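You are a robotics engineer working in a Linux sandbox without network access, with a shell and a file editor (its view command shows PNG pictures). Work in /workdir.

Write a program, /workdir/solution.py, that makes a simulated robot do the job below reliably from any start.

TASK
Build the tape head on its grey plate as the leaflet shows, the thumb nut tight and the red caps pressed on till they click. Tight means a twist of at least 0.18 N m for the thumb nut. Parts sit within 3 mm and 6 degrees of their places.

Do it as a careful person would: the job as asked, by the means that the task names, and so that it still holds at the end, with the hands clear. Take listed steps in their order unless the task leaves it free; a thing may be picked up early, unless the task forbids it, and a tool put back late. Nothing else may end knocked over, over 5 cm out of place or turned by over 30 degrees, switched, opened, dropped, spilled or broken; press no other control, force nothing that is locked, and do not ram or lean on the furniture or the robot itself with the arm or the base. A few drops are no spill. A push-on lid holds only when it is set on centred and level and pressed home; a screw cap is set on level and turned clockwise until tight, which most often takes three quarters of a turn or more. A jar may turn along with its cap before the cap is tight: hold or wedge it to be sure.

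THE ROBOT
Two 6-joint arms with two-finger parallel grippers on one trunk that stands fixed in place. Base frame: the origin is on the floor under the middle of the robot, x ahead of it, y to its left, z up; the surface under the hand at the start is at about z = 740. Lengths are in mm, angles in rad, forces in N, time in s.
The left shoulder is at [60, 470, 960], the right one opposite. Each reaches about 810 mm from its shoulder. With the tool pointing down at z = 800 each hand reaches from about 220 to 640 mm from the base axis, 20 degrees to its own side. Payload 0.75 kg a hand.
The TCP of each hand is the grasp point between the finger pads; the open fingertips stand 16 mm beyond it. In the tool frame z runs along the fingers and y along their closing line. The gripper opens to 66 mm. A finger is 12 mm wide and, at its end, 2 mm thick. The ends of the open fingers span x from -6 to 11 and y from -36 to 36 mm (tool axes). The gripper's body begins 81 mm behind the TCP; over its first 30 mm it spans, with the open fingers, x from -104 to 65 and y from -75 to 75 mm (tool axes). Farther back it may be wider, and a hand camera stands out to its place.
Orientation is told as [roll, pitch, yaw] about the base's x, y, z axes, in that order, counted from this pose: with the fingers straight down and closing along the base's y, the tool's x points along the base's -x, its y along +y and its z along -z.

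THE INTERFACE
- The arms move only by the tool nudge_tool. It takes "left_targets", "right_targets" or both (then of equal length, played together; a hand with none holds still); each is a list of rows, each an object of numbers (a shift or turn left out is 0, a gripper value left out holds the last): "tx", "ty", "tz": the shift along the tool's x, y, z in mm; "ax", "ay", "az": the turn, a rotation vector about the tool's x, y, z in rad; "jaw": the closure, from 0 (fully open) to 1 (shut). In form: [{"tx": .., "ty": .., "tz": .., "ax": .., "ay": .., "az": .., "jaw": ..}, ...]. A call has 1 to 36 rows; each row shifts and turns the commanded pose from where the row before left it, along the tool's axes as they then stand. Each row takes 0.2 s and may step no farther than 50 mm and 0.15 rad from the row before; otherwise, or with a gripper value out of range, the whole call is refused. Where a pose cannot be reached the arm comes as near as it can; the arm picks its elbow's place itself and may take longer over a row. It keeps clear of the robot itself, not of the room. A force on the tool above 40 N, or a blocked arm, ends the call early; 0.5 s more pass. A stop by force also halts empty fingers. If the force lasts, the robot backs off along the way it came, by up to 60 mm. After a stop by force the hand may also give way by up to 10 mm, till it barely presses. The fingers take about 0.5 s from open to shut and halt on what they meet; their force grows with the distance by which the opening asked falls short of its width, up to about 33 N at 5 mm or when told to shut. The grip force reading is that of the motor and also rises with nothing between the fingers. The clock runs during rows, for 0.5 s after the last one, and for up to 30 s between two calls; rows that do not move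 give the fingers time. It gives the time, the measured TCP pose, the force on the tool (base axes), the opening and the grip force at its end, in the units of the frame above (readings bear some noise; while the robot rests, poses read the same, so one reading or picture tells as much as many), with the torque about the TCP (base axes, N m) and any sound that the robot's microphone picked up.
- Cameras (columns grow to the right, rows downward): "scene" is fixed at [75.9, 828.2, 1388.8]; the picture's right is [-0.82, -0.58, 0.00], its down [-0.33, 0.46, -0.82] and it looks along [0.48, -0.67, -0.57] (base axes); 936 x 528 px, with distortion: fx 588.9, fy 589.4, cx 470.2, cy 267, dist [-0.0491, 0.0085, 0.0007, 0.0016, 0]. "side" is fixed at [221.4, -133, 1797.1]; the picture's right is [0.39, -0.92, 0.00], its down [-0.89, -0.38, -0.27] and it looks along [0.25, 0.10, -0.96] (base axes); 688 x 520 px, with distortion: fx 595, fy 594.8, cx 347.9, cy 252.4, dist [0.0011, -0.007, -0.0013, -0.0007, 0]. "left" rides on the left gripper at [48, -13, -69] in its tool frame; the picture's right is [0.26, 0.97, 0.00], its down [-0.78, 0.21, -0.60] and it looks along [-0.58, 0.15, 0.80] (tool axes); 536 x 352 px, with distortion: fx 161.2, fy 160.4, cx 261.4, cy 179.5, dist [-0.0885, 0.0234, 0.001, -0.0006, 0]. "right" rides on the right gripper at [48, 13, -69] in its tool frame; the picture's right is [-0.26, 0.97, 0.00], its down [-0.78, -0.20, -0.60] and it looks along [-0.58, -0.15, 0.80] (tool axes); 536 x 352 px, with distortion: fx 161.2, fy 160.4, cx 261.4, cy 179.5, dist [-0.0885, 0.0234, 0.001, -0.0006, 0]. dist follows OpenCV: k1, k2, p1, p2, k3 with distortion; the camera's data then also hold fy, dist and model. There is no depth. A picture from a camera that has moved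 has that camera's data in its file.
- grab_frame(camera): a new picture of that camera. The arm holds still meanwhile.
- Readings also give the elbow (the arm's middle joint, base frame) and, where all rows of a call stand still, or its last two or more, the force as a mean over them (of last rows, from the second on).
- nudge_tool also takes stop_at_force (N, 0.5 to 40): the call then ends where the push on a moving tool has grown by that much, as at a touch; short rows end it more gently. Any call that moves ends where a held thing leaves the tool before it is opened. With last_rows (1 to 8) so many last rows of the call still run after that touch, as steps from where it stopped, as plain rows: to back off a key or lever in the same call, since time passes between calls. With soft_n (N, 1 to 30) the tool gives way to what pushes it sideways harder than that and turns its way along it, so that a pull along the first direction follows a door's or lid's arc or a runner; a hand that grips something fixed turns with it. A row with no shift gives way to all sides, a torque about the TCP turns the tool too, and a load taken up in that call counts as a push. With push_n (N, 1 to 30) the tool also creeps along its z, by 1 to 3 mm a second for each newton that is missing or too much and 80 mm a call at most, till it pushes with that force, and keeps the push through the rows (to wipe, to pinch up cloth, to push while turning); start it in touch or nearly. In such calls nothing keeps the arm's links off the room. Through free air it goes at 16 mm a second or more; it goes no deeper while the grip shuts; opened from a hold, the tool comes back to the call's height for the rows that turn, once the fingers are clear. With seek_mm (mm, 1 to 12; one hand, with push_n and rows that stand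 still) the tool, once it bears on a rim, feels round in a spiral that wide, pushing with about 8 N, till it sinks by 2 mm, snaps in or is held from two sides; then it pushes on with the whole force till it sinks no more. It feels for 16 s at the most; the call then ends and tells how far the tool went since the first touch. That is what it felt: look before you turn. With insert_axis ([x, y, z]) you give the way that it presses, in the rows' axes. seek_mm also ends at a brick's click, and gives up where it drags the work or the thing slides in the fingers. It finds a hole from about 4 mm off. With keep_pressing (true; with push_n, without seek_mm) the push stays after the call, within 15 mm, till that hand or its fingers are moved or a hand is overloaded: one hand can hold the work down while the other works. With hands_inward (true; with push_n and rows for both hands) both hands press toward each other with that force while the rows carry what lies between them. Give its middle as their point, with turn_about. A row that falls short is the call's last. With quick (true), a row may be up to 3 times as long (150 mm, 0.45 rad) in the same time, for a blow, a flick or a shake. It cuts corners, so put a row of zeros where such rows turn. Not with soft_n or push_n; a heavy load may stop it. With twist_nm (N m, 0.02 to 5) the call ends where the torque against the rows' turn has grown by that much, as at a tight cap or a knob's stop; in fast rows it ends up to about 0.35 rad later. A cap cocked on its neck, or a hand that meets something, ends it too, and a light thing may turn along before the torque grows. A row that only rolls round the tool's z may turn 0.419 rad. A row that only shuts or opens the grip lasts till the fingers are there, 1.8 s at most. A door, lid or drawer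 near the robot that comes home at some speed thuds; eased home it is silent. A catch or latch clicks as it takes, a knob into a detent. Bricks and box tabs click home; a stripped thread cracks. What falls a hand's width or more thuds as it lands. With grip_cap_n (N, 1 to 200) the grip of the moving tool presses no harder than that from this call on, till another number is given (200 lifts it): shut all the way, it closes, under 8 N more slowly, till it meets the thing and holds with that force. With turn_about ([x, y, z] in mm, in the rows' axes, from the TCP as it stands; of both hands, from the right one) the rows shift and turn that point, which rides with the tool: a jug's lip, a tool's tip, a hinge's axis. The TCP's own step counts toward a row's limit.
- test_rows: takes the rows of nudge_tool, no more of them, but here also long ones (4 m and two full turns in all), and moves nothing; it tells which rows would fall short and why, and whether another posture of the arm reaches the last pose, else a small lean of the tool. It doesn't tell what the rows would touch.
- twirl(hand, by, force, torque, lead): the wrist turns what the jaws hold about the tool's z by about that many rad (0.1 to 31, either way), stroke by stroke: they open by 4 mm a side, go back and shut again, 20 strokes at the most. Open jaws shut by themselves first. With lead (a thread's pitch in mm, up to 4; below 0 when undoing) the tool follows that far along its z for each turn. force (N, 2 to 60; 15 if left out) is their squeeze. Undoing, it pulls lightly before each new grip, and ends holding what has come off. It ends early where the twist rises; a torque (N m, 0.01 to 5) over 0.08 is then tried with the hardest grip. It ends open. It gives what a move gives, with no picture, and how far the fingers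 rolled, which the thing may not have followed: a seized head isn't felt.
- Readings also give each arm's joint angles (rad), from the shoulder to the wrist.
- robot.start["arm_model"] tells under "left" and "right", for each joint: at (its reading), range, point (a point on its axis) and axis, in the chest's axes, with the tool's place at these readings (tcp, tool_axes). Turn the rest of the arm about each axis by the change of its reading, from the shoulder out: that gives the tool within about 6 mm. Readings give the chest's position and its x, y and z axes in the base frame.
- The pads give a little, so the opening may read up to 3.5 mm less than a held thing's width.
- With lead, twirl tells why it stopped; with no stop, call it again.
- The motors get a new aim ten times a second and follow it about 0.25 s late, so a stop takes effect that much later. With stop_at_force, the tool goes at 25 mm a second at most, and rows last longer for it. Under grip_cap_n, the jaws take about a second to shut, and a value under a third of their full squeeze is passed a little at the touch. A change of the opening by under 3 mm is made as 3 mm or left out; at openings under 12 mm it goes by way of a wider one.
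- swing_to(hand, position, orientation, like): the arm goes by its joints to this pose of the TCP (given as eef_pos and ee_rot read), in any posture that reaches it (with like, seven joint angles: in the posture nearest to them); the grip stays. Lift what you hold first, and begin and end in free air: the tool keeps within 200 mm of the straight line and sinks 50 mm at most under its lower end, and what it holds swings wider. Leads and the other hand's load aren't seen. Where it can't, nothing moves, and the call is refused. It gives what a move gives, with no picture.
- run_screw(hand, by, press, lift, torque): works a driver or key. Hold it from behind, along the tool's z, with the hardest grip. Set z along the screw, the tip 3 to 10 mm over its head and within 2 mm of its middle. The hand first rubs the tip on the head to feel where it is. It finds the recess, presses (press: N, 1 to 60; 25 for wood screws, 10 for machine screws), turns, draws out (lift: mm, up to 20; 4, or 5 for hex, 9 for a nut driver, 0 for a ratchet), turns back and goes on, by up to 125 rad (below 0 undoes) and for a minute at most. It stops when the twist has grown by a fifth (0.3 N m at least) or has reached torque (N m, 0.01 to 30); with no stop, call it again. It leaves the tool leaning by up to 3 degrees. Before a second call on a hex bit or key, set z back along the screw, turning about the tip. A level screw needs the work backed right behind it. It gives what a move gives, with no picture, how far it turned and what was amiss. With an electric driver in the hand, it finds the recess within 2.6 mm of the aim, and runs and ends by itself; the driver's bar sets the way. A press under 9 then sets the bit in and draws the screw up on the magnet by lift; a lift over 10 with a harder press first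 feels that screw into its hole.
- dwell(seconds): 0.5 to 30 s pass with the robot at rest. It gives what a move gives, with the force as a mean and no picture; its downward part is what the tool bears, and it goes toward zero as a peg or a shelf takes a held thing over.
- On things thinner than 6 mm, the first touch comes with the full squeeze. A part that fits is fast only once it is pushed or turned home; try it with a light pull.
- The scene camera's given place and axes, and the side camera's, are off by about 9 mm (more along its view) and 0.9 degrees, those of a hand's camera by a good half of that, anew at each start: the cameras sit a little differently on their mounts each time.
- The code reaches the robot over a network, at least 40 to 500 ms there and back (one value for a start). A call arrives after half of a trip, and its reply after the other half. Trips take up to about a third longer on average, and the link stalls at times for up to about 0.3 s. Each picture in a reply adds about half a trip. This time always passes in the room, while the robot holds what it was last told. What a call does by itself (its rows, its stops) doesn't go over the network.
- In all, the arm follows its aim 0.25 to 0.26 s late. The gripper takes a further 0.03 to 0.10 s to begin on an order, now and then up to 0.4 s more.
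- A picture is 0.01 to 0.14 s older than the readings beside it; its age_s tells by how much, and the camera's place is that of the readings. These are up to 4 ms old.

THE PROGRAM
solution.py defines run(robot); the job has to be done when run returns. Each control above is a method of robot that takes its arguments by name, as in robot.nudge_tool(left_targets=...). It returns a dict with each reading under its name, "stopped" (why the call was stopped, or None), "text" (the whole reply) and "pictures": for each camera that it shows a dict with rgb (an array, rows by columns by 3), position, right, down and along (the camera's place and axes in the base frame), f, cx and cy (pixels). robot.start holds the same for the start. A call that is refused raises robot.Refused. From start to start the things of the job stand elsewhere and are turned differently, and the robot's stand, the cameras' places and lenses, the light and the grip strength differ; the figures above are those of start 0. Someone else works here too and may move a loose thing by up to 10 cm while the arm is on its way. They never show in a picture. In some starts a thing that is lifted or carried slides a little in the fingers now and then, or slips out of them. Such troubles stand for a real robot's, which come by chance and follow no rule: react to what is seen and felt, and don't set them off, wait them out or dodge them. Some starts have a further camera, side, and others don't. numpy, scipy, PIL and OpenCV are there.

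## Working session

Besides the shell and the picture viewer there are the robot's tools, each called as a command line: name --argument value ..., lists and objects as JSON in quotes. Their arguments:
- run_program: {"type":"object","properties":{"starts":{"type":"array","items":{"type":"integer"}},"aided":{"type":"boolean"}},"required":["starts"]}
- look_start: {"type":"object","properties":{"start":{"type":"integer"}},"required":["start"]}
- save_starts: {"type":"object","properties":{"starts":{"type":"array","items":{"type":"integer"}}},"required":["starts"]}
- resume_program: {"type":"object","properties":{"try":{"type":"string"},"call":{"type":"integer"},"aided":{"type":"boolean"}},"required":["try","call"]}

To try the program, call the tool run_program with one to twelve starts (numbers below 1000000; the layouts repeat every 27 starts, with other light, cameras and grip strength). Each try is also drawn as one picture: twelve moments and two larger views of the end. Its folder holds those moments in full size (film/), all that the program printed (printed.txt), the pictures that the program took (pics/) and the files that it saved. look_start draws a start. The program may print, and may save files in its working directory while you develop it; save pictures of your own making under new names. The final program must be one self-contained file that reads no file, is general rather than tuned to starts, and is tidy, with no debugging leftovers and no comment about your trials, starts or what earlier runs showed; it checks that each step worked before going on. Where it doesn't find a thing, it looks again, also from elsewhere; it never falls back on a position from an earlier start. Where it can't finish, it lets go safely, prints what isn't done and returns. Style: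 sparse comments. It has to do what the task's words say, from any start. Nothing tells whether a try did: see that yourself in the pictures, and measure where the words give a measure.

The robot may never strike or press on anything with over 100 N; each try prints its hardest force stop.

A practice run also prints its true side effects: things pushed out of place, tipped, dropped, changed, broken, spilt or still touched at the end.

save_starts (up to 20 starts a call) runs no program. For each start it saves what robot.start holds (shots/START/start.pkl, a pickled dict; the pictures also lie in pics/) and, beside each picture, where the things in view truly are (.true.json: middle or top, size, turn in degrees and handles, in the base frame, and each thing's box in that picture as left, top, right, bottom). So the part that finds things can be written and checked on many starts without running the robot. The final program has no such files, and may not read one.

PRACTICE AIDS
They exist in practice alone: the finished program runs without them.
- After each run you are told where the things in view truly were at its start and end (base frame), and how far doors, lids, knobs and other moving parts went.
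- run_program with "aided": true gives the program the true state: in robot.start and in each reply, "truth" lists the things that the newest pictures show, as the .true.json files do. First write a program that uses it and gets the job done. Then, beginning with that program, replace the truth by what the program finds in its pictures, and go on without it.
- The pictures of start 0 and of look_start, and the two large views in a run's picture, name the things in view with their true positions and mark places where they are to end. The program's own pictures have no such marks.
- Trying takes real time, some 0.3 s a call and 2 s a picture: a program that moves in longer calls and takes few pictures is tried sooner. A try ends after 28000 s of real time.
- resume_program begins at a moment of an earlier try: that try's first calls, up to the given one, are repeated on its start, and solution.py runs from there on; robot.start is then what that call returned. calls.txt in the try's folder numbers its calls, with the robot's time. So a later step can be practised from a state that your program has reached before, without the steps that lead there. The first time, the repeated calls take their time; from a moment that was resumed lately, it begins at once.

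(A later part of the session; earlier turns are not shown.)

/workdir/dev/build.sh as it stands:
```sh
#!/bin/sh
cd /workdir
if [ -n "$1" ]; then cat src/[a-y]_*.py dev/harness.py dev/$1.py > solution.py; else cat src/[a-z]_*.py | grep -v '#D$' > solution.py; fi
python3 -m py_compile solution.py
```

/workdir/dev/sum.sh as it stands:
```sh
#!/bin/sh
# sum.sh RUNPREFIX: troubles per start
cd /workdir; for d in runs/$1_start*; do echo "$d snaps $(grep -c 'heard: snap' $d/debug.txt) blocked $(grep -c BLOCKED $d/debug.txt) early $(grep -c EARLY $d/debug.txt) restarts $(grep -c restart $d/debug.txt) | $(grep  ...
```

run_program --starts '[160,161,162,163,164,165,166,167,168,169,170,171]' --aided true

```text
start 160: the program ran to its end; ended at 954 s after 611 calls; force stops 0; side effects: none; picture: runs/034_start160/film.png
truly, at the start (base frame, mm): brake ring middle [526.0, 348.0, 745.0], turned 62.0 degrees; reel hub middle [334.0, 380.0, 757.0], turned -36.0 degrees; amber tape roll middle [533.0, 467.0, 755.0], turned -169.0 degrees; clamp disc middle [586.0, -244.0, 748.0], turned -149.0 degrees; spacer sleeve middle [317.0, 127.0, 746.0], turned -149.0 degrees; guide roller middle [301.0, 6.0, 759.0], turned -11.0 degrees; pinch roller middle [459.0, -155.0, 759.0], turned -83.0 degrees; guide roller middle [404.0, -288.0, 759.0], turned 94.0 degrees; felt wiper middle [302.0, -47.0, 763.0], turned -174.0 degrees; thumb nut middle [486.0, -333.0, 748.0], turned 114.0 degrees; retaining cap middle [413.0, -127.0, 747.0], turned -4.0 degrees; retaining cap middle [345.0, -91.0, 747.0], turned 69.0 degrees; retaining cap middle [451.0, -91.0, 747.0], turned -4.0 degrees; tape head plate middle [435.0, 78.0, 789.0], turned -90.0 degrees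; leaflet middle [611.0, 78.0, 883.0], turned -90.0 degrees; red lead middle [333.0, -450.0, 743.0]
truly, at the end (base frame, mm): brake ring middle [435.0, 138.0, 759.0], turned 74.0 degrees; reel hub middle [435.0, 138.0, 781.0], turned -59.0 degrees; amber tape roll middle [436.0, 138.0, 783.0], turned 149.0 degrees; clamp disc middle [435.0, 138.0, 806.0], turned -160.0 degrees; spacer sleeve middle [435.0, 138.0, 820.0], turned -163.0 degrees; guide roller middle [477.0, 50.0, 783.0], turned 16.0 degrees; pinch roller middle [399.0, 26.0, 783.0], turned -48.0 degrees; guide roller middle [471.0, -20.0, 783.0], turned 159.0 degrees; felt wiper middle [395.0, -25.0, 777.0], turned -90.0 degrees; thumb nut middle [435.0, 138.0, 834.0], turned 174.0 degrees; retaining cap middle [477.0, 50.0, 810.0], turned 57.0 degrees; retaining cap middle [471.0, -20.0, 810.0], turned 22.0 degrees; retaining cap middle [399.0, 26.0, 810.0], turned 7.0 degrees; red plug middle [219.0, -434.0, 746.0], turned -90.0 degrees; red plug middle [219.0, -466.0, 746.0], turned -90.0 degrees; red lead middle [333.0, -450.0, 743.0]
[]

start 161: the program ran to its end; ended at 1289 s after 660 calls; force stops 0; side effects: none; picture: runs/034_start161/film.png
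truly, at the start (base frame, mm): brake ring middle [401.0, 560.0, 745.0], turned 46.0 degrees; reel hub middle [456.0, 438.0, 757.0], turned -99.0 degrees; amber tape roll middle [664.0, 408.0, 755.0], turned -178.0 degrees; clamp disc middle [517.0, -208.0, 748.0], turned -67.0 degrees; spacer sleeve middle [609.0, -170.0, 746.0], turned -98.0 degrees; guide roller middle [442.0, -62.0, 759.0], turned -82.0 degrees; pinch roller middle [361.0, -197.0, 759.0], turned -14.0 degrees; guide roller middle [421.0, -281.0, 759.0], turned 126.0 degrees; felt wiper middle [421.0, -123.0, 763.0], turned 170.0 degrees; thumb nut middle [341.0, -266.0, 748.0], turned -81.0 degrees; retaining cap middle [651.0, -221.0, 747.0], turned 52.0 degrees; retaining cap middle [363.0, -106.0, 747.0], turned 63.0 degrees; retaining cap middle [316.0, -171.0, 747.0], turned 104.0 degrees; red lead middle [383.0, -400.0, 743.0]; red plug middle [269.0, -384.0, 746.0], turned -90.0 degrees; tape head plate middle [485.0, 128.0, 789.0], turned -90.0 degrees
truly, at the end (base frame, mm): brake ring middle [485.0, 188.0, 759.0], turned -3.0 degrees; reel hub middle [485.0, 188.0, 781.0], turned -129.0 degrees; amber tape roll middle [486.0, 188.0, 783.0], turned 111.0 degrees; clamp disc middle [485.0, 188.0, 806.0], turned -8.0 degrees; spacer sleeve middle [485.0, 188.0, 820.0], turned -55.0 degrees; guide roller middle [527.0, 100.0, 783.0], turned -57.0 degrees; pinch roller middle [449.0, 76.0, 783.0], turned 35.0 degrees; guide roller middle [521.0, 30.0, 783.0], turned -162.0 degrees; felt wiper middle [445.0, 25.0, 777.0], turned -90.0 degrees; thumb nut middle [485.0, 188.0, 834.0], turned -71.0 degrees; retaining cap middle [521.0, 30.0, 810.0], turned 49.0 degrees; retaining cap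 middle [449.0, 76.0, 810.0], turned 88.0 degrees; retaining cap middle [527.0, 100.0, 810.0], turned 158.0 degrees; red plug middle [269.0, -384.0, 746.0], turned -90.0 degrees; red plug middle [269.0, -416.0, 746.0], turned -90.0 degrees; purple plug middle [269.0, -449.0, 746.0], turned -90.0 degrees
[]

start 162: the program ran to its end; ended at 1223 s after 739 calls; force stops 0; side effects: none; picture: runs/034_start162/film.png
truly, at the start (base frame, mm): brake ring middle [561.0, 268.0, 745.0], turned -90.0 degrees; reel hub middle [437.0, 324.0, 757.0], turned -109.0 degrees; amber tape roll middle [586.0, 497.0, 755.0], turned -124.0 degrees; clamp disc middle [684.0, -219.0, 748.0], turned 98.0 degrees; spacer sleeve middle [601.0, -336.0, 746.0], turned -180.0 degrees; guide roller middle [571.0, -93.0, 759.0], turned 84.0 degrees; pinch roller middle [531.0, -148.0, 759.0], turned 178.0 degrees; guide roller middle [485.0, -94.0, 759.0], turned -107.0 degrees; felt wiper middle [476.0, -191.0, 763.0], turned -97.0 degrees; thumb nut middle [476.0, -242.0, 748.0], turned -36.0 degrees; retaining cap middle [402.0, 121.0, 747.0], turned -125.0 degrees; retaining cap middle [416.0, -49.0, 747.0], turned -33.0 degrees; retaining cap middle [655.0, -300.0, 747.0], turned -97.0 degrees; tape head plate middle [535.0, 78.0, 789.0], turned -90.0 degrees; red plug middle [319.0, -434.0, 746.0], turned -90.0 degrees; leaflet middle [711.0, 78.0, 883.0], turned -90.0 degrees
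truly, at the end (base frame, mm): brake ring middle [535.0, 138.0, 759.0], turned -104.0 degrees; reel hub middle [535.0, 139.0, 781.0], turned -158.0 degrees; amber tape roll middle [534.0, 137.0, 783.0], turned -160.0 degrees; clamp disc middle [535.0, 138.0, 806.0], turned 90.0 degrees; spacer sleeve middle [535.0, 138.0, 820.0], turned -124.0 degrees; guide roller middle [571.0, -19.0, 783.0], turned 132.0 degrees; pinch roller middle [499.0, 27.0, 783.0], turned 157.0 degrees; guide roller middle [577.0, 50.0, 783.0], turned -75.0 degrees; felt wiper middle [495.0, -25.0, 777.0], turned -90.0 degrees; thumb nut middle [535.0, 138.0, 834.0], turned -49.0 degrees; retaining cap middle [577.0, 50.0, 810.0], turned -157.0 degrees; retaining cap middle [499.0, 26.0, 810.0], turned -17.0 degrees; retaining cap middle [571.0, -20.0, 810.0], turned -45.0 degrees; red plug middle [319.0, -434.0, 746.0], turned -90.0 degrees; red plug middle [319.0, -466.0, 746.0], turned -90.0 degrees; purple plug middle [319.0, -499.0, 746.0], turned -90.0 degrees
[]

start 163: the program ran to its end; ended at 1035 s after 674 calls; force stops 0; side effects: none; picture: runs/034_start163/film.png
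truly, at the start (base frame, mm): brake ring middle [421.0, 449.0, 745.0], turned -81.0 degrees; reel hub middle [337.0, 329.0, 757.0], turned 18.0 degrees; amber tape roll middle [585.0, 400.0, 755.0], turned 135.0 degrees; clamp disc middle [545.0, -284.0, 748.0], turned -162.0 degrees; spacer sleeve middle [414.0, -250.0, 746.0], turned -86.0 degrees; guide roller middle [300.0, -172.0, 759.0], turned 141.0 degrees; pinch roller middle [641.0, -206.0, 759.0], turned -102.0 degrees; guide roller middle [381.0, -296.0, 759.0], turned 91.0 degrees; felt wiper middle [405.0, -134.0, 763.0], turned 61.0 degrees; thumb nut middle [634.0, -291.0, 748.0], turned 90.0 degrees; retaining cap middle [398.0, -197.0, 747.0], turned -82.0 degrees; retaining cap middle [496.0, -116.0, 747.0], turned -145.0 degrees; retaining cap middle [554.0, -161.0, 747.0], turned -21.0 degrees; tape head plate middle [435.0, 78.0, 789.0], turned -90.0 degrees; leaflet middle [611.0, 78.0, 883.0], turned -90.0 degrees; red lead middle [333.0, -450.0, 743.0]
truly, at the end (base frame, mm): brake ring middle [435.0, 138.0, 759.0], turned -120.0 degrees; reel hub middle [435.0, 138.0, 781.0], turned 3.0 degrees; amber tape roll middle [436.0, 139.0, 783.0], turned 81.0 degrees; clamp disc middle [435.0, 138.0, 806.0], turned -91.0 degrees; spacer sleeve middle [435.0, 138.0, 820.0], turned -34.0 degrees; guide roller middle [471.0, -20.0, 783.0], turned 92.0 degrees; pinch roller middle [399.0, 26.0, 783.0], turned -122.0 degrees; guide roller middle [477.0, 50.0, 783.0], turned 168.0 degrees; felt wiper middle [395.0, -25.0, 777.0], turned 90.0 degrees; thumb nut middle [435.0, 138.0, 834.0], turned 120.0 degrees; retaining cap middle [477.0, 50.0, 810.0], turned -116.0 degrees; retaining cap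 middle [399.0, 26.0, 810.0], turned -143.0 degrees; retaining cap middle [471.0, -20.0, 810.0], turned -57.0 degrees; red plug middle [219.0, -434.0, 746.0], turned -90.0 degrees; red plug middle [219.0, -466.0, 746.0], turned -90.0 degrees; red lead middle [333.0, -450.0, 743.0]
[]

start 164: the program ran to its end; ended at 1405 s after 732 calls; force stops 0; side effects: none; picture: runs/034_start164/film.png
truly, at the start (base frame, mm): brake ring middle [488.0, 466.0, 745.0], turned 30.0 degrees; reel hub middle [447.0, 334.0, 757.0], turned -170.0 degrees; amber tape roll middle [622.0, 412.0, 755.0], turned -120.0 degrees; clamp disc middle [714.0, -210.0, 748.0], turned -153.0 degrees; spacer sleeve middle [528.0, -325.0, 746.0], turned 75.0 degrees; guide roller middle [358.0, -209.0, 759.0], turned -100.0 degrees; pinch roller middle [390.0, -36.0, 759.0], turned 83.0 degrees; guide roller middle [637.0, -325.0, 759.0], turned 93.0 degrees; felt wiper middle [470.0, -153.0, 763.0], turned -113.0 degrees; thumb nut middle [598.0, -236.0, 748.0], turned -30.0 degrees; retaining cap middle [586.0, -119.0, 747.0], turned 169.0 degrees; retaining cap middle [405.0, -164.0, 747.0], turned 99.0 degrees; retaining cap middle [540.0, -165.0, 747.0], turned 80.0 degrees; tape head plate middle [535.0, 78.0, 789.0], turned -90.0 degrees; leaflet middle [711.0, 78.0, 883.0], turned -90.0 degrees; red plug middle [319.0, -434.0, 746.0], turned -90.0 degrees
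truly, at the end (base frame, mm): brake ring middle [535.0, 138.0, 759.0], turned -50.0 degrees; reel hub middle [535.0, 138.0, 781.0], turned 175.0 degrees; amber tape roll middle [535.0, 138.0, 783.0], turned -159.0 degrees; clamp disc middle [535.0, 138.0, 806.0], turned -140.0 degrees; spacer sleeve middle [535.0, 138.0, 820.0], turned 164.0 degrees; guide roller middle [571.0, -20.0, 783.0], turned -111.0 degrees; pinch roller middle [499.0, 26.0, 783.0], turned 87.0 degrees; guide roller middle [577.0, 50.0, 783.0], turned 155.0 degrees; felt wiper middle [495.0, -25.0, 777.0], turned -90.0 degrees; thumb nut middle [535.0, 138.0, 834.0], turned 0.0 degrees; retaining cap middle [499.0, 26.0, 810.0], turned 156.0 degrees; retaining cap middle [577.0, 50.0, 810.0], turned 107.0 degrees; retaining cap middle [571.0, -20.0, 810.0], turned 54.0 degrees; red plug middle [319.0, -434.0, 746.0], turned -90.0 degrees; red plug middle [319.0, -466.0, 746.0], turned -90.0 degrees; purple plug middle [319.0, -499.0, 746.0], turned -90.0 degrees
[]

start 165: the program ran to its end; ended at 1284 s after 669 calls; force stops 0; side effects: none; picture: runs/034_start165/film.png
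truly, at the start (base frame, mm): brake ring middle [358.0, 492.0, 745.0], turned 70.0 degrees; reel hub middle [488.0, 448.0, 757.0], turned -59.0 degrees; amber tape roll middle [675.0, 391.0, 755.0], turned -151.0 degrees; clamp disc middle [632.0, -240.0, 748.0], turned 58.0 degrees; spacer sleeve middle [460.0, -66.0, 746.0], turned -7.0 degrees; guide roller middle [345.0, -176.0, 759.0], turned 130.0 degrees; pinch roller middle [408.0, -60.0, 759.0], turned 3.0 degrees; guide roller middle [358.0, -246.0, 759.0], turned 169.0 degrees; felt wiper middle [530.0, -98.0, 763.0], turned -126.0 degrees; thumb nut middle [429.0, -122.0, 748.0], turned 75.0 degrees; retaining cap middle [376.0, 181.0, 747.0], turned -151.0 degrees; retaining cap middle [498.0, -268.0, 747.0], turned 78.0 degrees; retaining cap middle [342.0, 34.0, 747.0], turned 169.0 degrees; tape head plate middle [485.0, 128.0, 789.0], turned -90.0 degrees; leaflet middle [647.0, 79.0, 883.0], turned -89.0 degrees; red plug middle [269.0, -384.0, 746.0], turned -90.0 degrees
truly, at the end (base frame, mm): brake ring middle [485.0, 188.0, 759.0], turned 33.0 degrees; reel hub middle [485.0, 188.0, 781.0], turned -90.0 degrees; amber tape roll middle [485.0, 188.0, 783.0], turned 122.0 degrees; clamp disc middle [485.0, 188.0, 806.0], turned 112.0 degrees; spacer sleeve middle [485.0, 188.0, 820.0], turned 40.0 degrees; guide roller middle [527.0, 100.0, 783.0], turned 177.0 degrees; pinch roller middle [449.0, 76.0, 783.0], turned 39.0 degrees; guide roller middle [521.0, 30.0, 783.0], turned -135.0 degrees; felt wiper middle [445.0, 25.0, 777.0], turned -90.0 degrees; thumb nut middle [485.0, 188.0, 834.0], turned 44.0 degrees; retaining cap middle [527.0, 100.0, 810.0], turned -165.0 degrees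; retaining cap middle [521.0, 30.0, 810.0], turned 147.0 degrees; retaining cap middle [449.0, 76.0, 810.0], turned -179.0 degrees; red plug middle [269.0, -384.0, 746.0], turned -90.0 degrees; red plug middle [269.0, -416.0, 746.0], turned -90.0 degrees; purple plug middle [269.0, -449.0, 746.0], turned -90.0 degrees
[]

start 166: the program ran to its end; ended at 1052 s after 639 calls; force stops 0; side effects: none; picture: runs/034_start166/film.png
truly, at the start (base frame, mm): brake ring middle [393.0, 456.0, 745.0], turned 158.0 degrees; reel hub middle [369.0, 308.0, 757.0], turned -87.0 degrees; amber tape roll middle [537.0, 390.0, 755.0], turned -60.0 degrees; clamp disc middle [522.0, -266.0, 748.0], turned -44.0 degrees; spacer sleeve middle [389.0, -188.0, 746.0], turned -135.0 degrees; guide roller middle [323.0, -146.0, 759.0], turned 95.0 degrees; pinch roller middle [389.0, -100.0, 759.0], turned 64.0 degrees; guide roller middle [325.0, -256.0, 759.0], turned -167.0 degrees; felt wiper middle [314.0, 116.0, 763.0], turned -14.0 degrees; thumb nut middle [466.0, -97.0, 748.0], turned -83.0 degrees; retaining cap middle [287.0, 198.0, 747.0], turned 97.0 degrees; retaining cap middle [398.0, -247.0, 747.0], turned 110.0 degrees; retaining cap middle [509.0, -172.0, 747.0], turned -134.0 degrees; tape head plate middle [435.0, 78.0, 789.0], turned -90.0 degrees; leaflet middle [611.0, 78.0, 883.0], turned -90.0 degrees; red lead middle [333.0, -450.0, 743.0]
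truly, at the end (base frame, mm): brake ring middle [435.0, 138.0, 759.0], turned 120.0 degrees; reel hub middle [435.0, 138.0, 781.0], turned -101.0 degrees; amber tape roll middle [436.0, 138.0, 783.0], turned -92.0 degrees; clamp disc middle [435.0, 138.0, 806.0], turned 37.0 degrees; spacer sleeve middle [435.0, 138.0, 820.0], turned -78.0 degrees; guide roller middle [477.0, 50.0, 783.0], turned 149.0 degrees; pinch roller middle [399.0, 26.0, 783.0], turned 97.0 degrees; guide roller middle [471.0, -20.0, 783.0], turned -101.0 degrees; felt wiper middle [395.0, -25.0, 777.0], turned -90.0 degrees; thumb nut middle [435.0, 138.0, 834.0], turned -79.0 degrees; retaining cap middle [399.0, 26.0, 810.0], turned 94.0 degrees; retaining cap middle [471.0, -20.0, 810.0], turned 171.0 degrees; retaining cap middle [477.0, 50.0, 810.0], turned -88.0 degrees; red plug middle [219.0, -434.0, 746.0], turned -90.0 degrees; red plug middle [219.0, -466.0, 746.0], turned -90.0 degrees; red lead middle [333.0, -450.0, 743.0]
[]

start 167: the program ran to its end; ended at 1068 s after 598 calls; force stops 0; side effects: none; picture: runs/034_start167/film.png
truly, at the start (base frame, mm): brake ring middle [642.0, 365.0, 745.0], turned 177.0 degrees; reel hub middle [434.0, 478.0, 757.0], turned -138.0 degrees; amber tape roll middle [380.0, 291.0, 755.0], turned 167.0 degrees; clamp disc middle [592.0, -277.0, 748.0], turned -90.0 degrees; spacer sleeve middle [563.0, -191.0, 746.0], turned -5.0 degrees; guide roller middle [290.0, -140.0, 759.0], turned 163.0 degrees; pinch roller middle [372.0, -87.0, 759.0], turned 153.0 degrees; guide roller middle [387.0, -270.0, 759.0], turned 159.0 degrees; felt wiper middle [521.0, -181.0, 763.0], turned -48.0 degrees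; thumb nut middle [429.0, -166.0, 748.0], turned 140.0 degrees; retaining cap middle [327.0, -256.0, 747.0], turned 121.0 degrees; retaining cap middle [472.0, -307.0, 747.0], turned 77.0 degrees; retaining cap middle [331.0, 28.0, 747.0], turned 86.0 degrees; tape head plate middle [435.0, 78.0, 789.0], turned -90.0 degrees; leaflet middle [604.0, 97.0, 883.0], turned -87.0 degrees; red plug middle [219.0, -434.0, 746.0], turned -90.0 degrees
truly, at the end (base frame, mm): brake ring middle [435.0, 138.0, 759.0], turned 146.0 degrees; reel hub middle [435.0, 139.0, 781.0], turned 180.0 degrees; amber tape roll middle [434.0, 139.0, 783.0], turned 154.0 degrees; clamp disc middle [435.0, 138.0, 806.0], turned -102.0 degrees; spacer sleeve middle [435.0, 138.0, 820.0], turned -45.0 degrees; guide roller middle [477.0, 50.0, 783.0], turned -157.0 degrees; pinch roller middle [399.0, 26.0, 783.0], turned 140.0 degrees; guide roller middle [471.0, -19.0, 783.0], turned 129.0 degrees; felt wiper middle [395.0, -25.0, 777.0], turned -90.0 degrees; thumb nut middle [435.0, 138.0, 834.0], turned 164.0 degrees; retaining cap middle [471.0, -20.0, 810.0], turned 80.0 degrees; retaining cap middle [477.0, 50.0, 810.0], turned 62.0 degrees; retaining cap middle [399.0, 26.0, 810.0], turned 89.0 degrees; red plug middle [219.0, -434.0, 746.0], turned -90.0 degrees; red plug middle [219.0, -466.0, 746.0], turned -90.0 degrees; red lead middle [333.0, -450.0, 743.0]
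[]

start 168: the program ran to its end; ended at 1004 s after 613 calls; force stops 0; side effects: none; picture: runs/034_start168/film.png
truly, at the start (base frame, mm): brake ring middle [312.0, 493.0, 745.0], turned -168.0 degrees; reel hub middle [366.0, 359.0, 757.0], turned -80.0 degrees; amber tape roll middle [533.0, 391.0, 755.0], turned 81.0 degrees; clamp disc middle [595.0, -225.0, 748.0], turned -175.0 degrees; spacer sleeve middle [326.0, -262.0, 746.0], turned 158.0 degrees; guide roller middle [313.0, 181.0, 759.0], turned 135.0 degrees; pinch roller middle [394.0, -283.0, 759.0], turned -81.0 degrees; guide roller middle [490.0, -235.0, 759.0], turned 119.0 degrees; felt wiper middle [283.0, -14.0, 763.0], turned -179.0 degrees; thumb nut middle [409.0, -123.0, 748.0], turned 106.0 degrees; retaining cap middle [392.0, -231.0, 747.0], turned 12.0 degrees; retaining cap middle [338.0, -62.0, 747.0], turned -121.0 degrees; retaining cap middle [268.0, -235.0, 747.0], turned -45.0 degrees; tape head plate middle [435.0, 78.0, 789.0], turned -90.0 degrees; leaflet middle [594.0, 80.0, 883.0], turned -90.0 degrees; red plug middle [219.0, -434.0, 746.0], turned -90.0 degrees
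truly, at the end (base frame, mm): brake ring middle [435.0, 138.0, 759.0], turned 145.0 degrees; reel hub middle [435.0, 138.0, 781.0], turned -102.0 degrees; amber tape roll middle [435.0, 139.0, 783.0], turned 48.0 degrees; clamp disc middle [435.0, 138.0, 806.0], turned -178.0 degrees; spacer sleeve middle [435.0, 138.0, 820.0], turned 144.0 degrees; guide roller middle [477.0, 50.0, 783.0], turned 108.0 degrees; pinch roller middle [399.0, 26.0, 783.0], turned -104.0 degrees; guide roller middle [471.0, -19.0, 783.0], turned 122.0 degrees; felt wiper middle [395.0, -25.0, 777.0], turned -90.0 degrees; thumb nut middle [435.0, 138.0, 834.0], turned 149.0 degrees; retaining cap middle [471.0, -20.0, 810.0], turned -15.0 degrees; retaining cap middle [399.0, 26.0, 810.0], turned -138.0 degrees; retaining cap middle [477.0, 50.0, 810.0], turned -88.0 degrees; red plug middle [219.0, -434.0, 746.0], turned -90.0 degrees; red plug middle [219.0, -466.0, 746.0], turned -90.0 degrees; red lead middle [333.0, -450.0, 743.0]
[]

start 169: the program ran to its end; ended at 1280 s after 672 calls; force stops 0; side effects: none; picture: runs/034_start169/film.png
truly, at the start (base frame, mm): brake ring middle [347.0, 444.0, 745.0], turned 39.0 degrees; reel hub middle [395.0, 330.0, 757.0], turned -86.0 degrees; amber tape roll middle [556.0, 409.0, 755.0], turned 54.0 degrees; clamp disc middle [500.0, -222.0, 748.0], turned -172.0 degrees; spacer sleeve middle [341.0, -79.0, 746.0], turned -112.0 degrees; guide roller middle [348.0, -137.0, 759.0], turned -120.0 degrees; pinch roller middle [315.0, -254.0, 759.0], turned 78.0 degrees; guide roller middle [374.0, -221.0, 759.0], turned 56.0 degrees; felt wiper middle [393.0, -88.0, 763.0], turned 36.0 degrees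; thumb nut middle [605.0, -309.0, 748.0], turned -116.0 degrees; retaining cap middle [305.0, -25.0, 747.0], turned 85.0 degrees; retaining cap middle [401.0, -161.0, 747.0], turned 95.0 degrees; retaining cap middle [444.0, -136.0, 747.0], turned -38.0 degrees; tape head plate middle [435.0, 78.0, 789.0], turned -90.0 degrees; red lead middle [333.0, -450.0, 743.0]; red plug middle [219.0, -434.0, 746.0], turned -90.0 degrees
truly, at the end (base frame, mm): brake ring middle [435.0, 138.0, 759.0], turned 2.0 degrees; reel hub middle [435.0, 138.0, 781.0], turned -106.0 degrees; amber tape roll middle [435.0, 138.0, 783.0], turned 11.0 degrees; clamp disc middle [435.0, 138.0, 806.0], turned 168.0 degrees; spacer sleeve middle [435.0, 138.0, 820.0], turned -108.0 degrees; guide roller middle [477.0, 50.0, 783.0], turned -80.0 degrees; pinch roller middle [399.0, 26.0, 783.0], turned 155.0 degrees; guide roller middle [471.0, -20.0, 783.0], turned 111.0 degrees; felt wiper middle [395.0, -25.0, 777.0], turned 90.0 degrees; thumb nut middle [435.0, 138.0, 834.0], turned -64.0 degrees; retaining cap middle [399.0, 26.0, 810.0], turned 104.0 degrees; retaining cap middle [477.0, 50.0, 810.0], turned 44.0 degrees; retaining cap middle [471.0, -20.0, 810.0], turned -47.0 degrees; red plug middle [219.0, -434.0, 746.0], turned -90.0 degrees; red lead middle [333.0, -450.0, 743.0]; red plug middle [219.0, -466.0, 746.0], turned -90.0 degrees
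[]

start 170: the program ran to its end; ended at 940 s after 607 calls; force stops 0; side effects: none; picture: runs/034_start170/film.png
truly, at the start (base frame, mm): brake ring middle [462.0, 389.0, 745.0], turned 48.0 degrees; reel hub middle [314.0, 318.0, 757.0], turned -50.0 degrees; amber tape roll middle [594.0, 417.0, 755.0], turned -152.0 degrees; clamp disc middle [572.0, -260.0, 748.0], turned -6.0 degrees; spacer sleeve middle [468.0, -222.0, 746.0], turned -24.0 degrees; guide roller middle [313.0, 130.0, 759.0], turned -52.0 degrees; pinch roller middle [349.0, -132.0, 759.0], turned -99.0 degrees; guide roller middle [309.0, -266.0, 759.0], turned -63.0 degrees; felt wiper middle [536.0, -181.0, 763.0], turned 91.0 degrees; thumb nut middle [314.0, -34.0, 748.0], turned 30.0 degrees; retaining cap middle [374.0, -78.0, 747.0], turned 114.0 degrees; retaining cap middle [427.0, -125.0, 747.0], turned 180.0 degrees; retaining cap middle [391.0, -206.0, 747.0], turned 143.0 degrees; tape head plate middle [435.0, 78.0, 789.0], turned -90.0 degrees; leaflet middle [611.0, 78.0, 883.0], turned -90.0 degrees
truly, at the end (base frame, mm): brake ring middle [435.0, 138.0, 759.0], turned 17.0 degrees; reel hub middle [435.0, 138.0, 781.0], turned -68.0 degrees; amber tape roll middle [435.0, 137.0, 783.0], turned -162.0 degrees; clamp disc middle [435.0, 138.0, 806.0], turned -8.0 degrees; spacer sleeve middle [435.0, 138.0, 820.0], turned -31.0 degrees; guide roller middle [477.0, 50.0, 783.0], turned -27.0 degrees; pinch roller middle [399.0, 26.0, 783.0], turned -131.0 degrees; guide roller middle [471.0, -20.0, 783.0], turned -114.0 degrees; felt wiper middle [395.0, -25.0, 777.0], turned 90.0 degrees; thumb nut middle [435.0, 138.0, 834.0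], turned 24.0 degrees; retaining cap middle [477.0, 50.0, 810.0], turned 130.0 degrees; retaining cap middle [399.0, 26.0, 810.0], turned 176.0 degrees; retaining cap middle [471.0, -20.0, 810.0], turned 114.0 degrees; red plug middle [219.0, -434.0, 746.0], turned -90.0 degrees; red plug middle [219.0, -466.0, 746.0], turned -90.0 degrees; red lead middle [333.0, -450.0, 743.0]
[]

start 171: the program ran to its end; ended at 976 s after 649 calls; force stops 0; side effects: none; picture: runs/034_start171/film.png
truly, at the start (base frame, mm): brake ring middle [333.0, 330.0, 745.0], turned 119.0 degrees; reel hub middle [341.0, 506.0, 757.0], turned 108.0 degrees; amber tape roll middle [593.0, 411.0, 755.0], turned -44.0 degrees; clamp disc middle [555.0, -259.0, 748.0], turned -81.0 degrees; spacer sleeve middle [353.0, -294.0, 746.0], turned 2.0 degrees; guide roller middle [319.0, -36.0, 759.0], turned 142.0 degrees; pinch roller middle [348.0, -103.0, 759.0], turned 33.0 degrees; guide roller middle [402.0, -274.0, 759.0], turned 11.0 degrees; felt wiper middle [557.0, -346.0, 763.0], turned 11.0 degrees; thumb nut middle [445.0, -135.0, 748.0], turned -115.0 degrees; retaining cap middle [292.0, 154.0, 747.0], turned 80.0 degrees; retaining cap middle [396.0, -179.0, 747.0], turned -149.0 degrees; retaining cap middle [474.0, -273.0, 747.0], turned 79.0 degrees; tape head plate middle [435.0, 78.0, 789.0], turned -90.0 degrees; leaflet middle [591.0, 83.0, 883.0], turned -90.0 degrees; red lead middle [333.0, -450.0, 743.0]
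truly, at the end (base frame, mm): brake ring middle [434.0, 138.0, 759.0], turned 106.0 degrees; reel hub middle [435.0, 138.0, 781.0], turned 61.0 degrees; amber tape roll middle [435.0, 139.0, 783.0], turned -105.0 degrees; clamp disc middle [434.0, 138.0, 806.0], turned 8.0 degrees; spacer sleeve middle [435.0, 138.0, 820.0], turned -5.0 degrees; guide roller middle [476.0, 50.0, 783.0], turned -172.0 degrees; pinch roller middle [399.0, 27.0, 783.0], turned 48.0 degrees; guide roller middle [471.0, -19.0, 783.0], turned 75.0 degrees; felt wiper middle [395.0, -25.0, 777.0], turned 91.0 degrees; thumb nut middle [435.0, 138.0, 834.0], turned -113.0 degrees; retaining cap middle [399.0, 26.0, 810.0], turned 81.0 degrees; retaining cap middle [471.0, -20.0, 810.0], turned 175.0 degrees; retaining cap middle [477.0, 50.0, 810.0], turned 152.0 degrees; red plug middle [219.0, -434.0, 746.0], turned -90.0 degrees; red plug middle [219.0, -466.0, 746.0], turned -90.0 degrees; red lead middle [333.0, -450.0, 743.0]
[]
```

```bash
cd /workdir && sh dev/sum.sh 034; cat dev/nut.py | head -30; cd dev; python3 nut.py 034 2>&1 | cut -c1-220 | head -40
```

```text
runs/034_start160 snaps 3 blocked 0 early 0 restarts 0 | TROUBLE Retry('it is not where it was');
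runs/034_start161 snaps 3 blocked 0 early 0 restarts 0 | 
runs/034_start162 snaps 3 blocked 4 early 1 restarts 0 | 
runs/034_start163 snaps 3 blocked 1 early 0 restarts 0 | TROUBLE Retry('it is not where it was');TUMBLED pinch roller [ 647.1  -203.15   -1.8 ] tilt 0.04;TUMBLED pinch roller [ 643.75 -203.3     0.58] tilt 0.01;
runs/034_start164 snaps 3 blocked 1 early 0 restarts 0 | 
runs/034_start165 snaps 3 blocked 1 early 1 restarts 0 | 
runs/034_start166 snaps 3 blocked 1 early 0 restarts 0 | TROUBLE Retry('it is not where it was');
runs/034_start167 snaps 3 blocked 0 early 0 restarts 0 | TROUBLE Retry('it is not where it was');
runs/034_start168 snaps 3 blocked 1 early 0 restarts 0 | TROUBLE Retry('it is not where it was');
runs/034_start169 snaps 3 blocked 3 early 1 restarts 0 | TROUBLE Stopped('stopped in row 1 (right hand): the held thing left th;TUMBLED thumb nut [ 608.04 -316.36   -1.48] tilt 0.04;TUMBLED thumb nut [ 607.27 -315.03   -0.99] tilt 0.01;TUMBLED thumb nut [311.01  82.07   0.32] tilt 0.01;TROUBLE Retry('it is not where it was');
runs/034_start170 snaps 3 blocked 1 early 0 restarts 0 | TROUBLE Retry('it is not where it was');
runs/034_start171 snaps 3 blocked 4 early 1 restarts 0 | 
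import sys
for run in sys.argv[1:]:
    o=[]
    for l in open(f'/workdir/runs/{run}/debug.txt'):
        w=l.replace('[',' ').replace(']',' ').split()
        if not w: continue
        if w[0]=='regrip': o.append('| R(%.1f,%.1f)z%.0f'%(float(w[1]),float(w[2]),float(w[4]))+(' t%.0f e%.2f'%((float(w[5])**2+float(w[6])**2)**.5,float(w[8])) if len(w)>8 else ''))
        elif w[0]=='stroke': o.append('S%.2f(%.1f,%.1f,%.0f)w%.0f'%tuple(map(float,w[1:6])))
        elif w[0]=='check': o.append(w[1]+('/'+w[3] if float(w[3])<27.5 else ''))
        elif 'torque grew' in l: o.append('STOP'+w[5])
        elif 'stopped in' in l or 'out of reach' in l or w[0]=='TROUBLE': o.append('!'+l[-70:].strip())
    print(run,' '.join(o)[:1300])
Traceback (most recent call last):
  File "/workdir/dev/nut.py", line 4, in <module>
    for l in open(f'/workdir/runs/{run}/debug.txt'):
             ~~~~^^^^^^^^^^^^^^^^^^^^^^^^^^^^^^^^^^
FileNotFoundError: [Errno 2] No such file or directory: '/workdir/runs/034/debug.txt'
```

```bash
cd /workdir; python3 dev/nut.py $(ls runs | grep ^034_) | sed 's/| R([^)]*)z[0-9]* t[0-9]* e[0-9.]*/|/g; s/S\([0-9.-]*\)([^)]*)w[0-9]*/S\1/g' | cut -c1-260; df -h /workdir | tail -1; du -sh runs
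```

```text
034_start160 !TROUBLE Retry('it is not where it was') | S0.04 | S0.05 | S0.04 | S0.03 | S0.08 | S0.06 | S0.05 | S0.17 | STOP3 | 0.34 0.33 0.30 0.17
034_start161 | S0.08 | S0.04 | S0.06 | S-0.01 | S0.03 | S-0.02 | S0.02 | S0.10 | STOP3 | 0.34 0.34 0.39 0.43
034_start162 | S0.04 | S0.04 | S0.04 | S0.04 | S0.05 | S0.05 | S0.02 | S0.12 | STOP4 | 0.20 0.26 0.27 0.31
034_start163 !TROUBLE Retry('it is not where it was') | S-0.02 | S-0.01 | S0.07 | S0.05 | S0.05 | S0.02 | S0.06 | S0.15 | STOP4 | 0.21 0.22 0.23 0.28 0.31
034_start164 | S0.01 | S0.01 | S0.02 | S-0.00 | S0.07 | S0.04 | S0.04 | S0.14 | STOP3 | 0.28 0.21 0.19 0.16 0.13 0.08 0.21 0.40 0.40
034_start165 | S0.07 | S0.02 | S0.01 | S0.01 | S-0.01 | S0.04 | S0.04 | S0.12 | STOP3 | 0.19 0.02 0.24 0.24 0.27 0.32
034_start166 !TROUBLE Retry('it is not where it was') | S0.04 | S0.06 | S0.03 | S0.07 | S0.04 | S0.06 | S0.01 | S0.08 | STOP3 | 0.24 0.32 0.34 0.35
034_start167 !TROUBLE Retry('it is not where it was') | S0.08 | S0.09 | S0.02 | S0.02 | S0.09 | S0.06 | S0.09 | S0.18 | STOP3 | 0.21 0.34 0.33 0.30
034_start168 !TROUBLE Retry('it is not where it was') | S0.08 | S-0.02 | S0.00 | S-0.02 | S0.02 | S0.07 | S0.04 | S0.12 | STOP4 | 0.31 0.35 0.37 0.41
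034_start169 !held thing left the tool; the commanded pose is now the measured one !eld thing left the tool; the commanded pose is now the measured one') | S0.04 | S0.09 | S0.06 | S0.05 | S0.03 | S0.00 | S0.06 | S0.14 | STOP3 | 0.25 0.29 0.28 0.18 !TROUBLE Ret
034_start170 !TROUBLE Retry('it is not where it was') | S0.09 | S0.10 | S0.03 | S0.03 | S-0.00 | S0.07 | S0.07 | S0.09 | STOP5 | 0.23 0.24 0.21 0.18 0.17 0.05 0.01 0.05 0.16 0.25 0.41
034_start171 | S0.06 | S0.07 | S0.09 | S0.02 | S0.03 | S0.07 | S0.07 | S0.08 | STOP4 | 0.21 0.31 0.33 0.39
/dev/vda        252G   12G   70G  15% /
9.6G	runs
```

```bash
cd /workdir; for s in 162 171 169; do echo == $s; grep -nE 'CHECKPOINT|BLOCKED|EARLY|PLAN' runs/034_start$s/debug.txt | cut -c1-60 | grep -B2 -E 'BLOCKED|EARLY' | grep -v CHECK | tr '\n' ';'; echo; done; grep -n -B12 -A12 'TUMBLED pinch' runs/034_start163/debug.txt | cut -c1-200 | head -70
```

```text
== 162
122:PLAN clamp disc 2.5 right 0.6 False 0.6774779227286598 (;133:PLAN clamp disc 0.1 left 0.3 False -1.2315587965286983 N;157:EARLY 71.89053540970406;--;322:PLAN guide roller 1.0 right 0.6 False 0.0303227515614087;339:BLOCKED;357:PLAN red cap 1.3 left 0.45 False -0.9660182837738831 Non;373:BLOCKED;--;433:PLAN felt wiper 1.3 right 0.45 False 0.0 None 0.0;451:BLOCKED;460:BLOCKED;
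== 171
145:PLAN spacer sleeve 2.6 right 0.75 False 1.13708731308784;167:EARLY 78.07957922248139;--;336:PLAN red cap 1.9 right 0.6 False -0.3564829203937579 Non;353:BLOCKED;362:BLOCKED;377:PLAN red cap 1.6 right 0.3 False 1.313615840267683 None ;394:BLOCKED;403:BLOCKED;
== 169
413:PLAN pinch roller 1.0 right 0.3 False -0.282730835651113;430:BLOCKED;441:EARLY 62.669593490013064;--;525:PLAN red cap 2.0 right 0.6 False 1.5455094942554957 None;542:BLOCKED;551:BLOCKED;
334-   try pinch roller [ 640.4  -187.39   10.32] 37 0.29 -85 44.0
335-   try pinch roller [ 623.79 -204.24   10.32] 37 0.33 -74 46.0
336-   try pinch roller [ 638.92 -194.69    6.86] 38 0.38 -77 31.0
337-   try pinch roller [ 630.82 -192.5    13.08] 45 0.34 -85 62.0
338-   try pinch roller [ 626.62 -195.08   13.08] 36 0.39 -71 64.0
339-   try pinch roller [ 646.37 -215.68   13.08] 34 0.54 -67 63.0
340-   try pinch roller [ 628.27 -194.91   14.95] 36 0.41 -31 81.0
341-   try pinch roller [ 633.23 -186.95   14.95] 35 0.33 -64 76.0
342-   try pinch roller [ 632.1  -206.68   15.8 ] 35 0.47 -39 90.0
343-   try pinch roller [ 646.07 -206.46   10.32] 37 0.42 -96 42.0
344-   try pinch roller [ 642.68 -218.25   10.32] 37 0.36 -77 43.0
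345-   try pinch roller [ 643.81 -214.53   10.32] 38 0.36 -95 43.0
346:TUMBLED pinch roller [ 647.1  -203.15   -1.8 ] tilt 0.04
347-FORGET pinch roller [ 647.1  -203.15] False
348-426 look right [-0.29  0.22 -0.09 -0.68 -0.79 -0.4 ] leaflet:32/1.00 wall:11/0.00
349-ONPIN None
350-   try pinch roller [ 645.   -203.68   -1.2 ] 107 0.98 123 0.0
351-   try pinch roller [ 640.11 -203.68    2.93] 104 0.75 -37 8.0
352-   try pinch roller [ 642.55 -207.91    2.93] 102 0.67 -42 12.0
353-   try pinch roller [ 646.89 -203.68    2.93] 104 0.92 7 4.0
354-   try pinch roller [ 644.45 -199.44    2.93] 106 0.92 14 4.0
355-   try pinch roller [ 632.38 -211.33   15.8 ] 103 0.46 -41 92.0
356-   try pinch roller [ 630.23 -214.41   14.95] 101 0.43 -65 77.0
357-   try pinch roller [ 663.54 -187.16   13.08] 75 0.40 -82 55.0
358-   try pinch roller [ 665.03 -192.48   15.8 ] 104 0.23 -159 88.0
--
388-   try pinch roller [ 636.22 -215.45   15.8 ] 104 0.35 -78 88.0
389-   try pinch roller [ 651.68 -186.1    10.32] 81 0.22 -138 44.0
390-   try pinch roller [ 661.21 -219.1    15.8 ] 108 0.25 -100 94.0
391-   try pinch roller [ 666.26 -206.68   14.95] 101 0.19 -167 74.0
392-   try pinch roller [ 661.37 -209.68   13.08] 90 0.11 -180 60.0
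393-   try pinch roller [ 634.35 -201.12    6.86] 96 0.16 -157 34.0
394-   try pinch roller [ 639.08 -215.67    6.86] 106 0.18 -162 29.0
395-   try pinch roller [ 636.82 -220.85   13.08] 85 0.17 -90 63.0
396-   try pinch roller [ 652.73 -182.91   14.95] 99 0.16 -170 73.0
397-   try pinch roller [ 666.69 -209.5    15.8 ] 103 0.08 -192 88.0
398-   try pinch roller [ 658.85 -219.53   15.8 ] 115 0.39 -65 90.0
399-   try pinch roller [ 659.18 -180.5    13.08] 90 0.22 -146 62.0
400:TUMBLED pinch roller [ 643.75 -203.3     0.58] tilt 0.01
401-PLAN pinch roller 2.1 right 0.85 False 0.7285550819951712 None 0.3636895533741581
402-429 look right [ 0.83  0.23  0.01  0.11  1.55 -1.6 ] leaflet:54/0.84 wall:7/0.00 roller:105/0.90
403-432 look right [ 0.37 -0.03  0.16  1.02  0.35 -1.91] leaflet:45/1.00 roller:118/0.72
404-   load [(88, np.float64(0.64)), (87, np.float64(0.64))]
405-441 look right [-0.32  0.06 -0.09 -0.13 -0.79 -0.4 ] leaflet:44/1.00 roller:117/0.64
406-     held [ 0.7  -0.04  0.39 -0.03  4.27 -0.01] w 30.5 [ 644.06 -203.68  774.75] [([641.0, -207.0, 775.0], 0)]
407-   load [(92, np.float64(0.7)), (92, np.float64(0.7))]
408-443 look right [ 0.53 -0.1  -0.44  1.29  0.46 -0.92] plate:113/0.94 leaflet:44/0.54 wall:11/0.84 roll:81/0.71 cap:40/1.00 sleeve:4/0.59 nut:16/0.81 disc:77/0.98 cap:29/0.99 hub:29/0.58 roller:118/
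409-     held [ 0.59 -0.05  0.46 -0.38 -3.63 -0.  ] w 30.5 [399.85  27.18 852.2 ] [([399.0, 27.0, 852.0], 1)]
410-   load [(95, np.float64(0.74)), (92, np.float64(0.69))]
411-447 look right [ 0.09  0.06  0.01  0.37  0.21 -2.01] plate:109/0.93 leaflet:35/0.58 wall:11/0.84 roll:82/0.63 cap:40/1.00 sleeve:2/1.00 disc:72/0.95 cap:29/0.95 hub:49/0.45 roller:120/0.74
412-     held [ 0.54 -0.05  0.47 -0.39 -5.44  0.  ] w 30.5 [399.41  26.33 832.29] [([399.0, 26.0, 832.0], 0)]
```

```bash
cd /workdir; for f in runs/0{17,2,3}*/debug.txt; do d=$(dirname $f); grep -q '^N0=' $d/solution.py && continue; awk -v d=$d '/^PLAN/{p=$2" "$3; n++} /held thing left/ && /^ +</{print d, "LEFT", p, "lift", n} /^SLID/{print d, "slid", p, "lift", n}' $f; done | sed 's/runs\///' | uniq | column -c 200 | head -60; ls -d runs/0{17,2,3}*/ | wc -l
```

```text
72bash: column: command not found
```

```bash
cd /workdir; for f in runs/0{17,2,3}*/debug.txt; do d=$(dirname $f); grep -q '^N0=' $d/solution.py && continue; awk -v d=$d '/^PLAN/{p=$2" "$3; n++} /held thing left/ && /^ +</{print d, "LEFT", p, "lift", n} /^SLID/{print d, "slid", p, "lift", n}' $f; done | sed 's/runs\///' | uniq > /tmp/slips.txt; grep LEFT /tmp/slips.txt; grep slid /tmp/slips.txt | awk '{print $3,$4}' | sort | uniq -c; for f in runs/0{17,2,3}*/solution.py; do grep -q '^N0=' $f || echo $f; done | wc -l; cat dev/drop.py
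```

```text
017_start30 LEFT thumb nut lift 9
020_start103 LEFT tape roll lift 3
020_start103 LEFT tape roll lift 4
020_start103 LEFT thumb nut lift 11
020_start108 LEFT tape roll lift 3
020_start108 LEFT thumb nut lift 10
022_start128 LEFT thumb nut lift 8
032_start144 LEFT tape roll lift 4
032_start145 LEFT pinch roller lift 8
034_start169 LEFT thumb nut lift 6
      4 brake ring
      9 clamp disc
      5 felt wiper
      4 pinch roller
     16 red cap
      3 reel hub
      2 spacer sleeve
      9 tape roll
      5 thumb nut
62
"""drop.py RUN CALL SITE 'queue': builds a resume program with induced drops"""
import sys,os
run,n,site,queue=sys.argv[1:5]
open('/workdir/dev/expH.py','w').write(f'''N0={n}
def run(robot):
    quiet(); r=Rec(robot); J,_=load_job('/workdir/runs/{run}/job{n}.pkl',r); W=J.world; L,R=J.arms; spy(J,r)
    Q={queue}; insert=Job.insert; plan=Job.plan; pick=Job.pick; site=J.sites[{site}]
    class Next(Exception): pass
    def tell(tag):
        t=[t for t in r.truth or [] if NAMES.get(t['name']) is site.kind]
        say(r.n,tag,[(x['centre'],x['tilt']) for x in t],flush=True)
    def myplan(s,part,site):
        p=W.pose(part)
        if Q and Q[0][0]=='tilt' and (Q[0][2] or not astray(p)):
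            tilt=Q.pop(0)[1]; picks=dict(s.rate(grasps([L],part.kind,True),p,(0,45),[part])) or dict(s.rate(grasps([R],part.kind,True),p,(0,45),[part]))
            places=[spot@part.kind.resting(tilt,k*np.pi/4) for spot in s.free_spots(part,{{g.arm for g in picks}},4) for k in range(8)]
            plans=[(picks[g][0]+c,g,picks[g][1],pl,h) for pl in places for g,(c,h) in s.rate(picks,pl,(0,45),[part])]
            say('== tilt',tilt,len(plans))
            if plans: s.fallen.add(part.kind); return min(plans,key=lambda x:x[0])
        return plan(s,part,site)
    def mypick(s,part,g,h,lift):
        p=W.pose(part); tell('pick %s lean %.2f tilt %.0f mid %s'%(g.arm.name,g.lean,np.degrees(tilt_of(p)),(carry(p,np.array([0,0,part.kind.height/2]))+(0,0,740)).round()))
        return pick(s,part,g,h,lift)
    def myinsert(s,arm,site,heading):
        if not Q or Q[0][0]!='drop': return insert(s,arm,site,heading)
        _,at,lean=Q.pop(0); place=W.pose(s.plate)@shift(*at)@turn(Z,heading)@turn(Y,-lean)@turn(Z,-heading); say('== drop',at,lean)
        s.travel(arm,shift(z=25)@s.tool_for(arm,place,heading)); s.look(arm); arm.slide(s.tool_for(arm,place,heading))
        arm.grip(min(66,s.grasp.opening+6)); s.forget(arm.held,True); arm.held=None
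        raise Next
    Job.insert=myinsert; Job.plan=myplan; Job.pick=mypick
    try:
        while True:
            try: J.fill(site); break
            except Next:
                try: J.recover()
                except J.mishaps as e: say('in recover',repr(e))
                tell('after')
    except (Lost,*J.mishaps) as t: say('Stopped',t)
    J.leave()
''')
os.system('sh /workdir/dev/build.sh expH')
```

```bash
cd /workdir; ls runs/034_start169 | grep -v '^o0\|^job' ; grep -n -i 'stop\|left the' runs/034_start169/calls.txt | head -5 | cut -c1-200; sed -n 1,6p runs/034_start169/calls.txt | cut -c1-200; sh dev/build.sh; awk 'length>120{print FILENAME": "FNR": "length}' solution.py | wc -l; awk 'length>125{print FNR": "$0}' solution.py; python3 -m pyflakes solution.py 2>&1 | head; python3 -m pycodestyle --max-line-length=135 solution.py 2>&1 | head
```

```text
calls.txt
debug.txt
film
film.png
follow.pkl
log.pkl
pics
poses.pkl
printed.txt
solution.py
1 2.0 s swing_to
2 3.6 s swing_to
3 4.1 s grab_frame
4 6.6 s nudge_tool
5 7.0 s grab_frame
6 13.9 s nudge_tool
32
188:         self.mark = first.skin.mean(0) * (1, 1, 0.3) if isinstance(first, Hull) else np.array([0, 0.78 * first.radius, first.high])
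270: HAND = [box((-28, 24), (-72, 72), (-112, -74)), box((22, 65), (-26, 26), (-95, -58)), box((-40, 40), (-42, 42), (-240, -110)),
298:                  'brass': yellow | (self.rgb[..., :2].min(2) > 240), 'felt': yellow | dull & (value < 0.5), 'finger': dull & (value < 0.6)}
403:         inside, empty = view.sample(view.tints[tint], within).max(0) > 0.4, view.sample(view.tints['bench'], within).min(0) > 0.5
472:         return all(solid.gap(carry(inv(self.pose(body)), core)).min() > 0 for body in self.bodies for solid in body.kind.solids)
636:         q = backward(inv(self.shoulder @ change(state[self.stand])) @ pose @ inv(change(state[self.tip] + state[self.residue])))
888:             if np.any(q < JOINT_LOW + (0, 0, 0.22, 0, 0.07, 0)) or np.any(q > JOINT_HIGH - (0.05, 0.01, 0, 0.05, 0.05, 0.05)):
1049:         found = sorted((pair for rest in rests for pair in self.scan(kind, [rest], spots, 2.8)[:2]), key=lambda pair: -pair[0])
1259:         cost = np.maximum(reach, 520) + 2 * np.maximum(0, 35 - room) + 2 * np.maximum(0, self.front + radius + 35 - spots[:, X])
1262:             if room[k] > 6 and reach[k] < 760 and len(chosen) < count and all(norm(spots[k] - other) > 30 for other in chosen):
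1382:             arm.follow([arm.joints_for(arm.reachable(over(foot, turned))) for turned in np.arange(9) / 8], push=4, learn=False)
1406:                 arm.follow([arm.joints_for(shift(*1.5 * point) @ over(level)) for point in [*circle(8), np.zeros(3)]], learn=False)
python3.13: No module named pyflakes
python3.13: No module named pycodestyle
```

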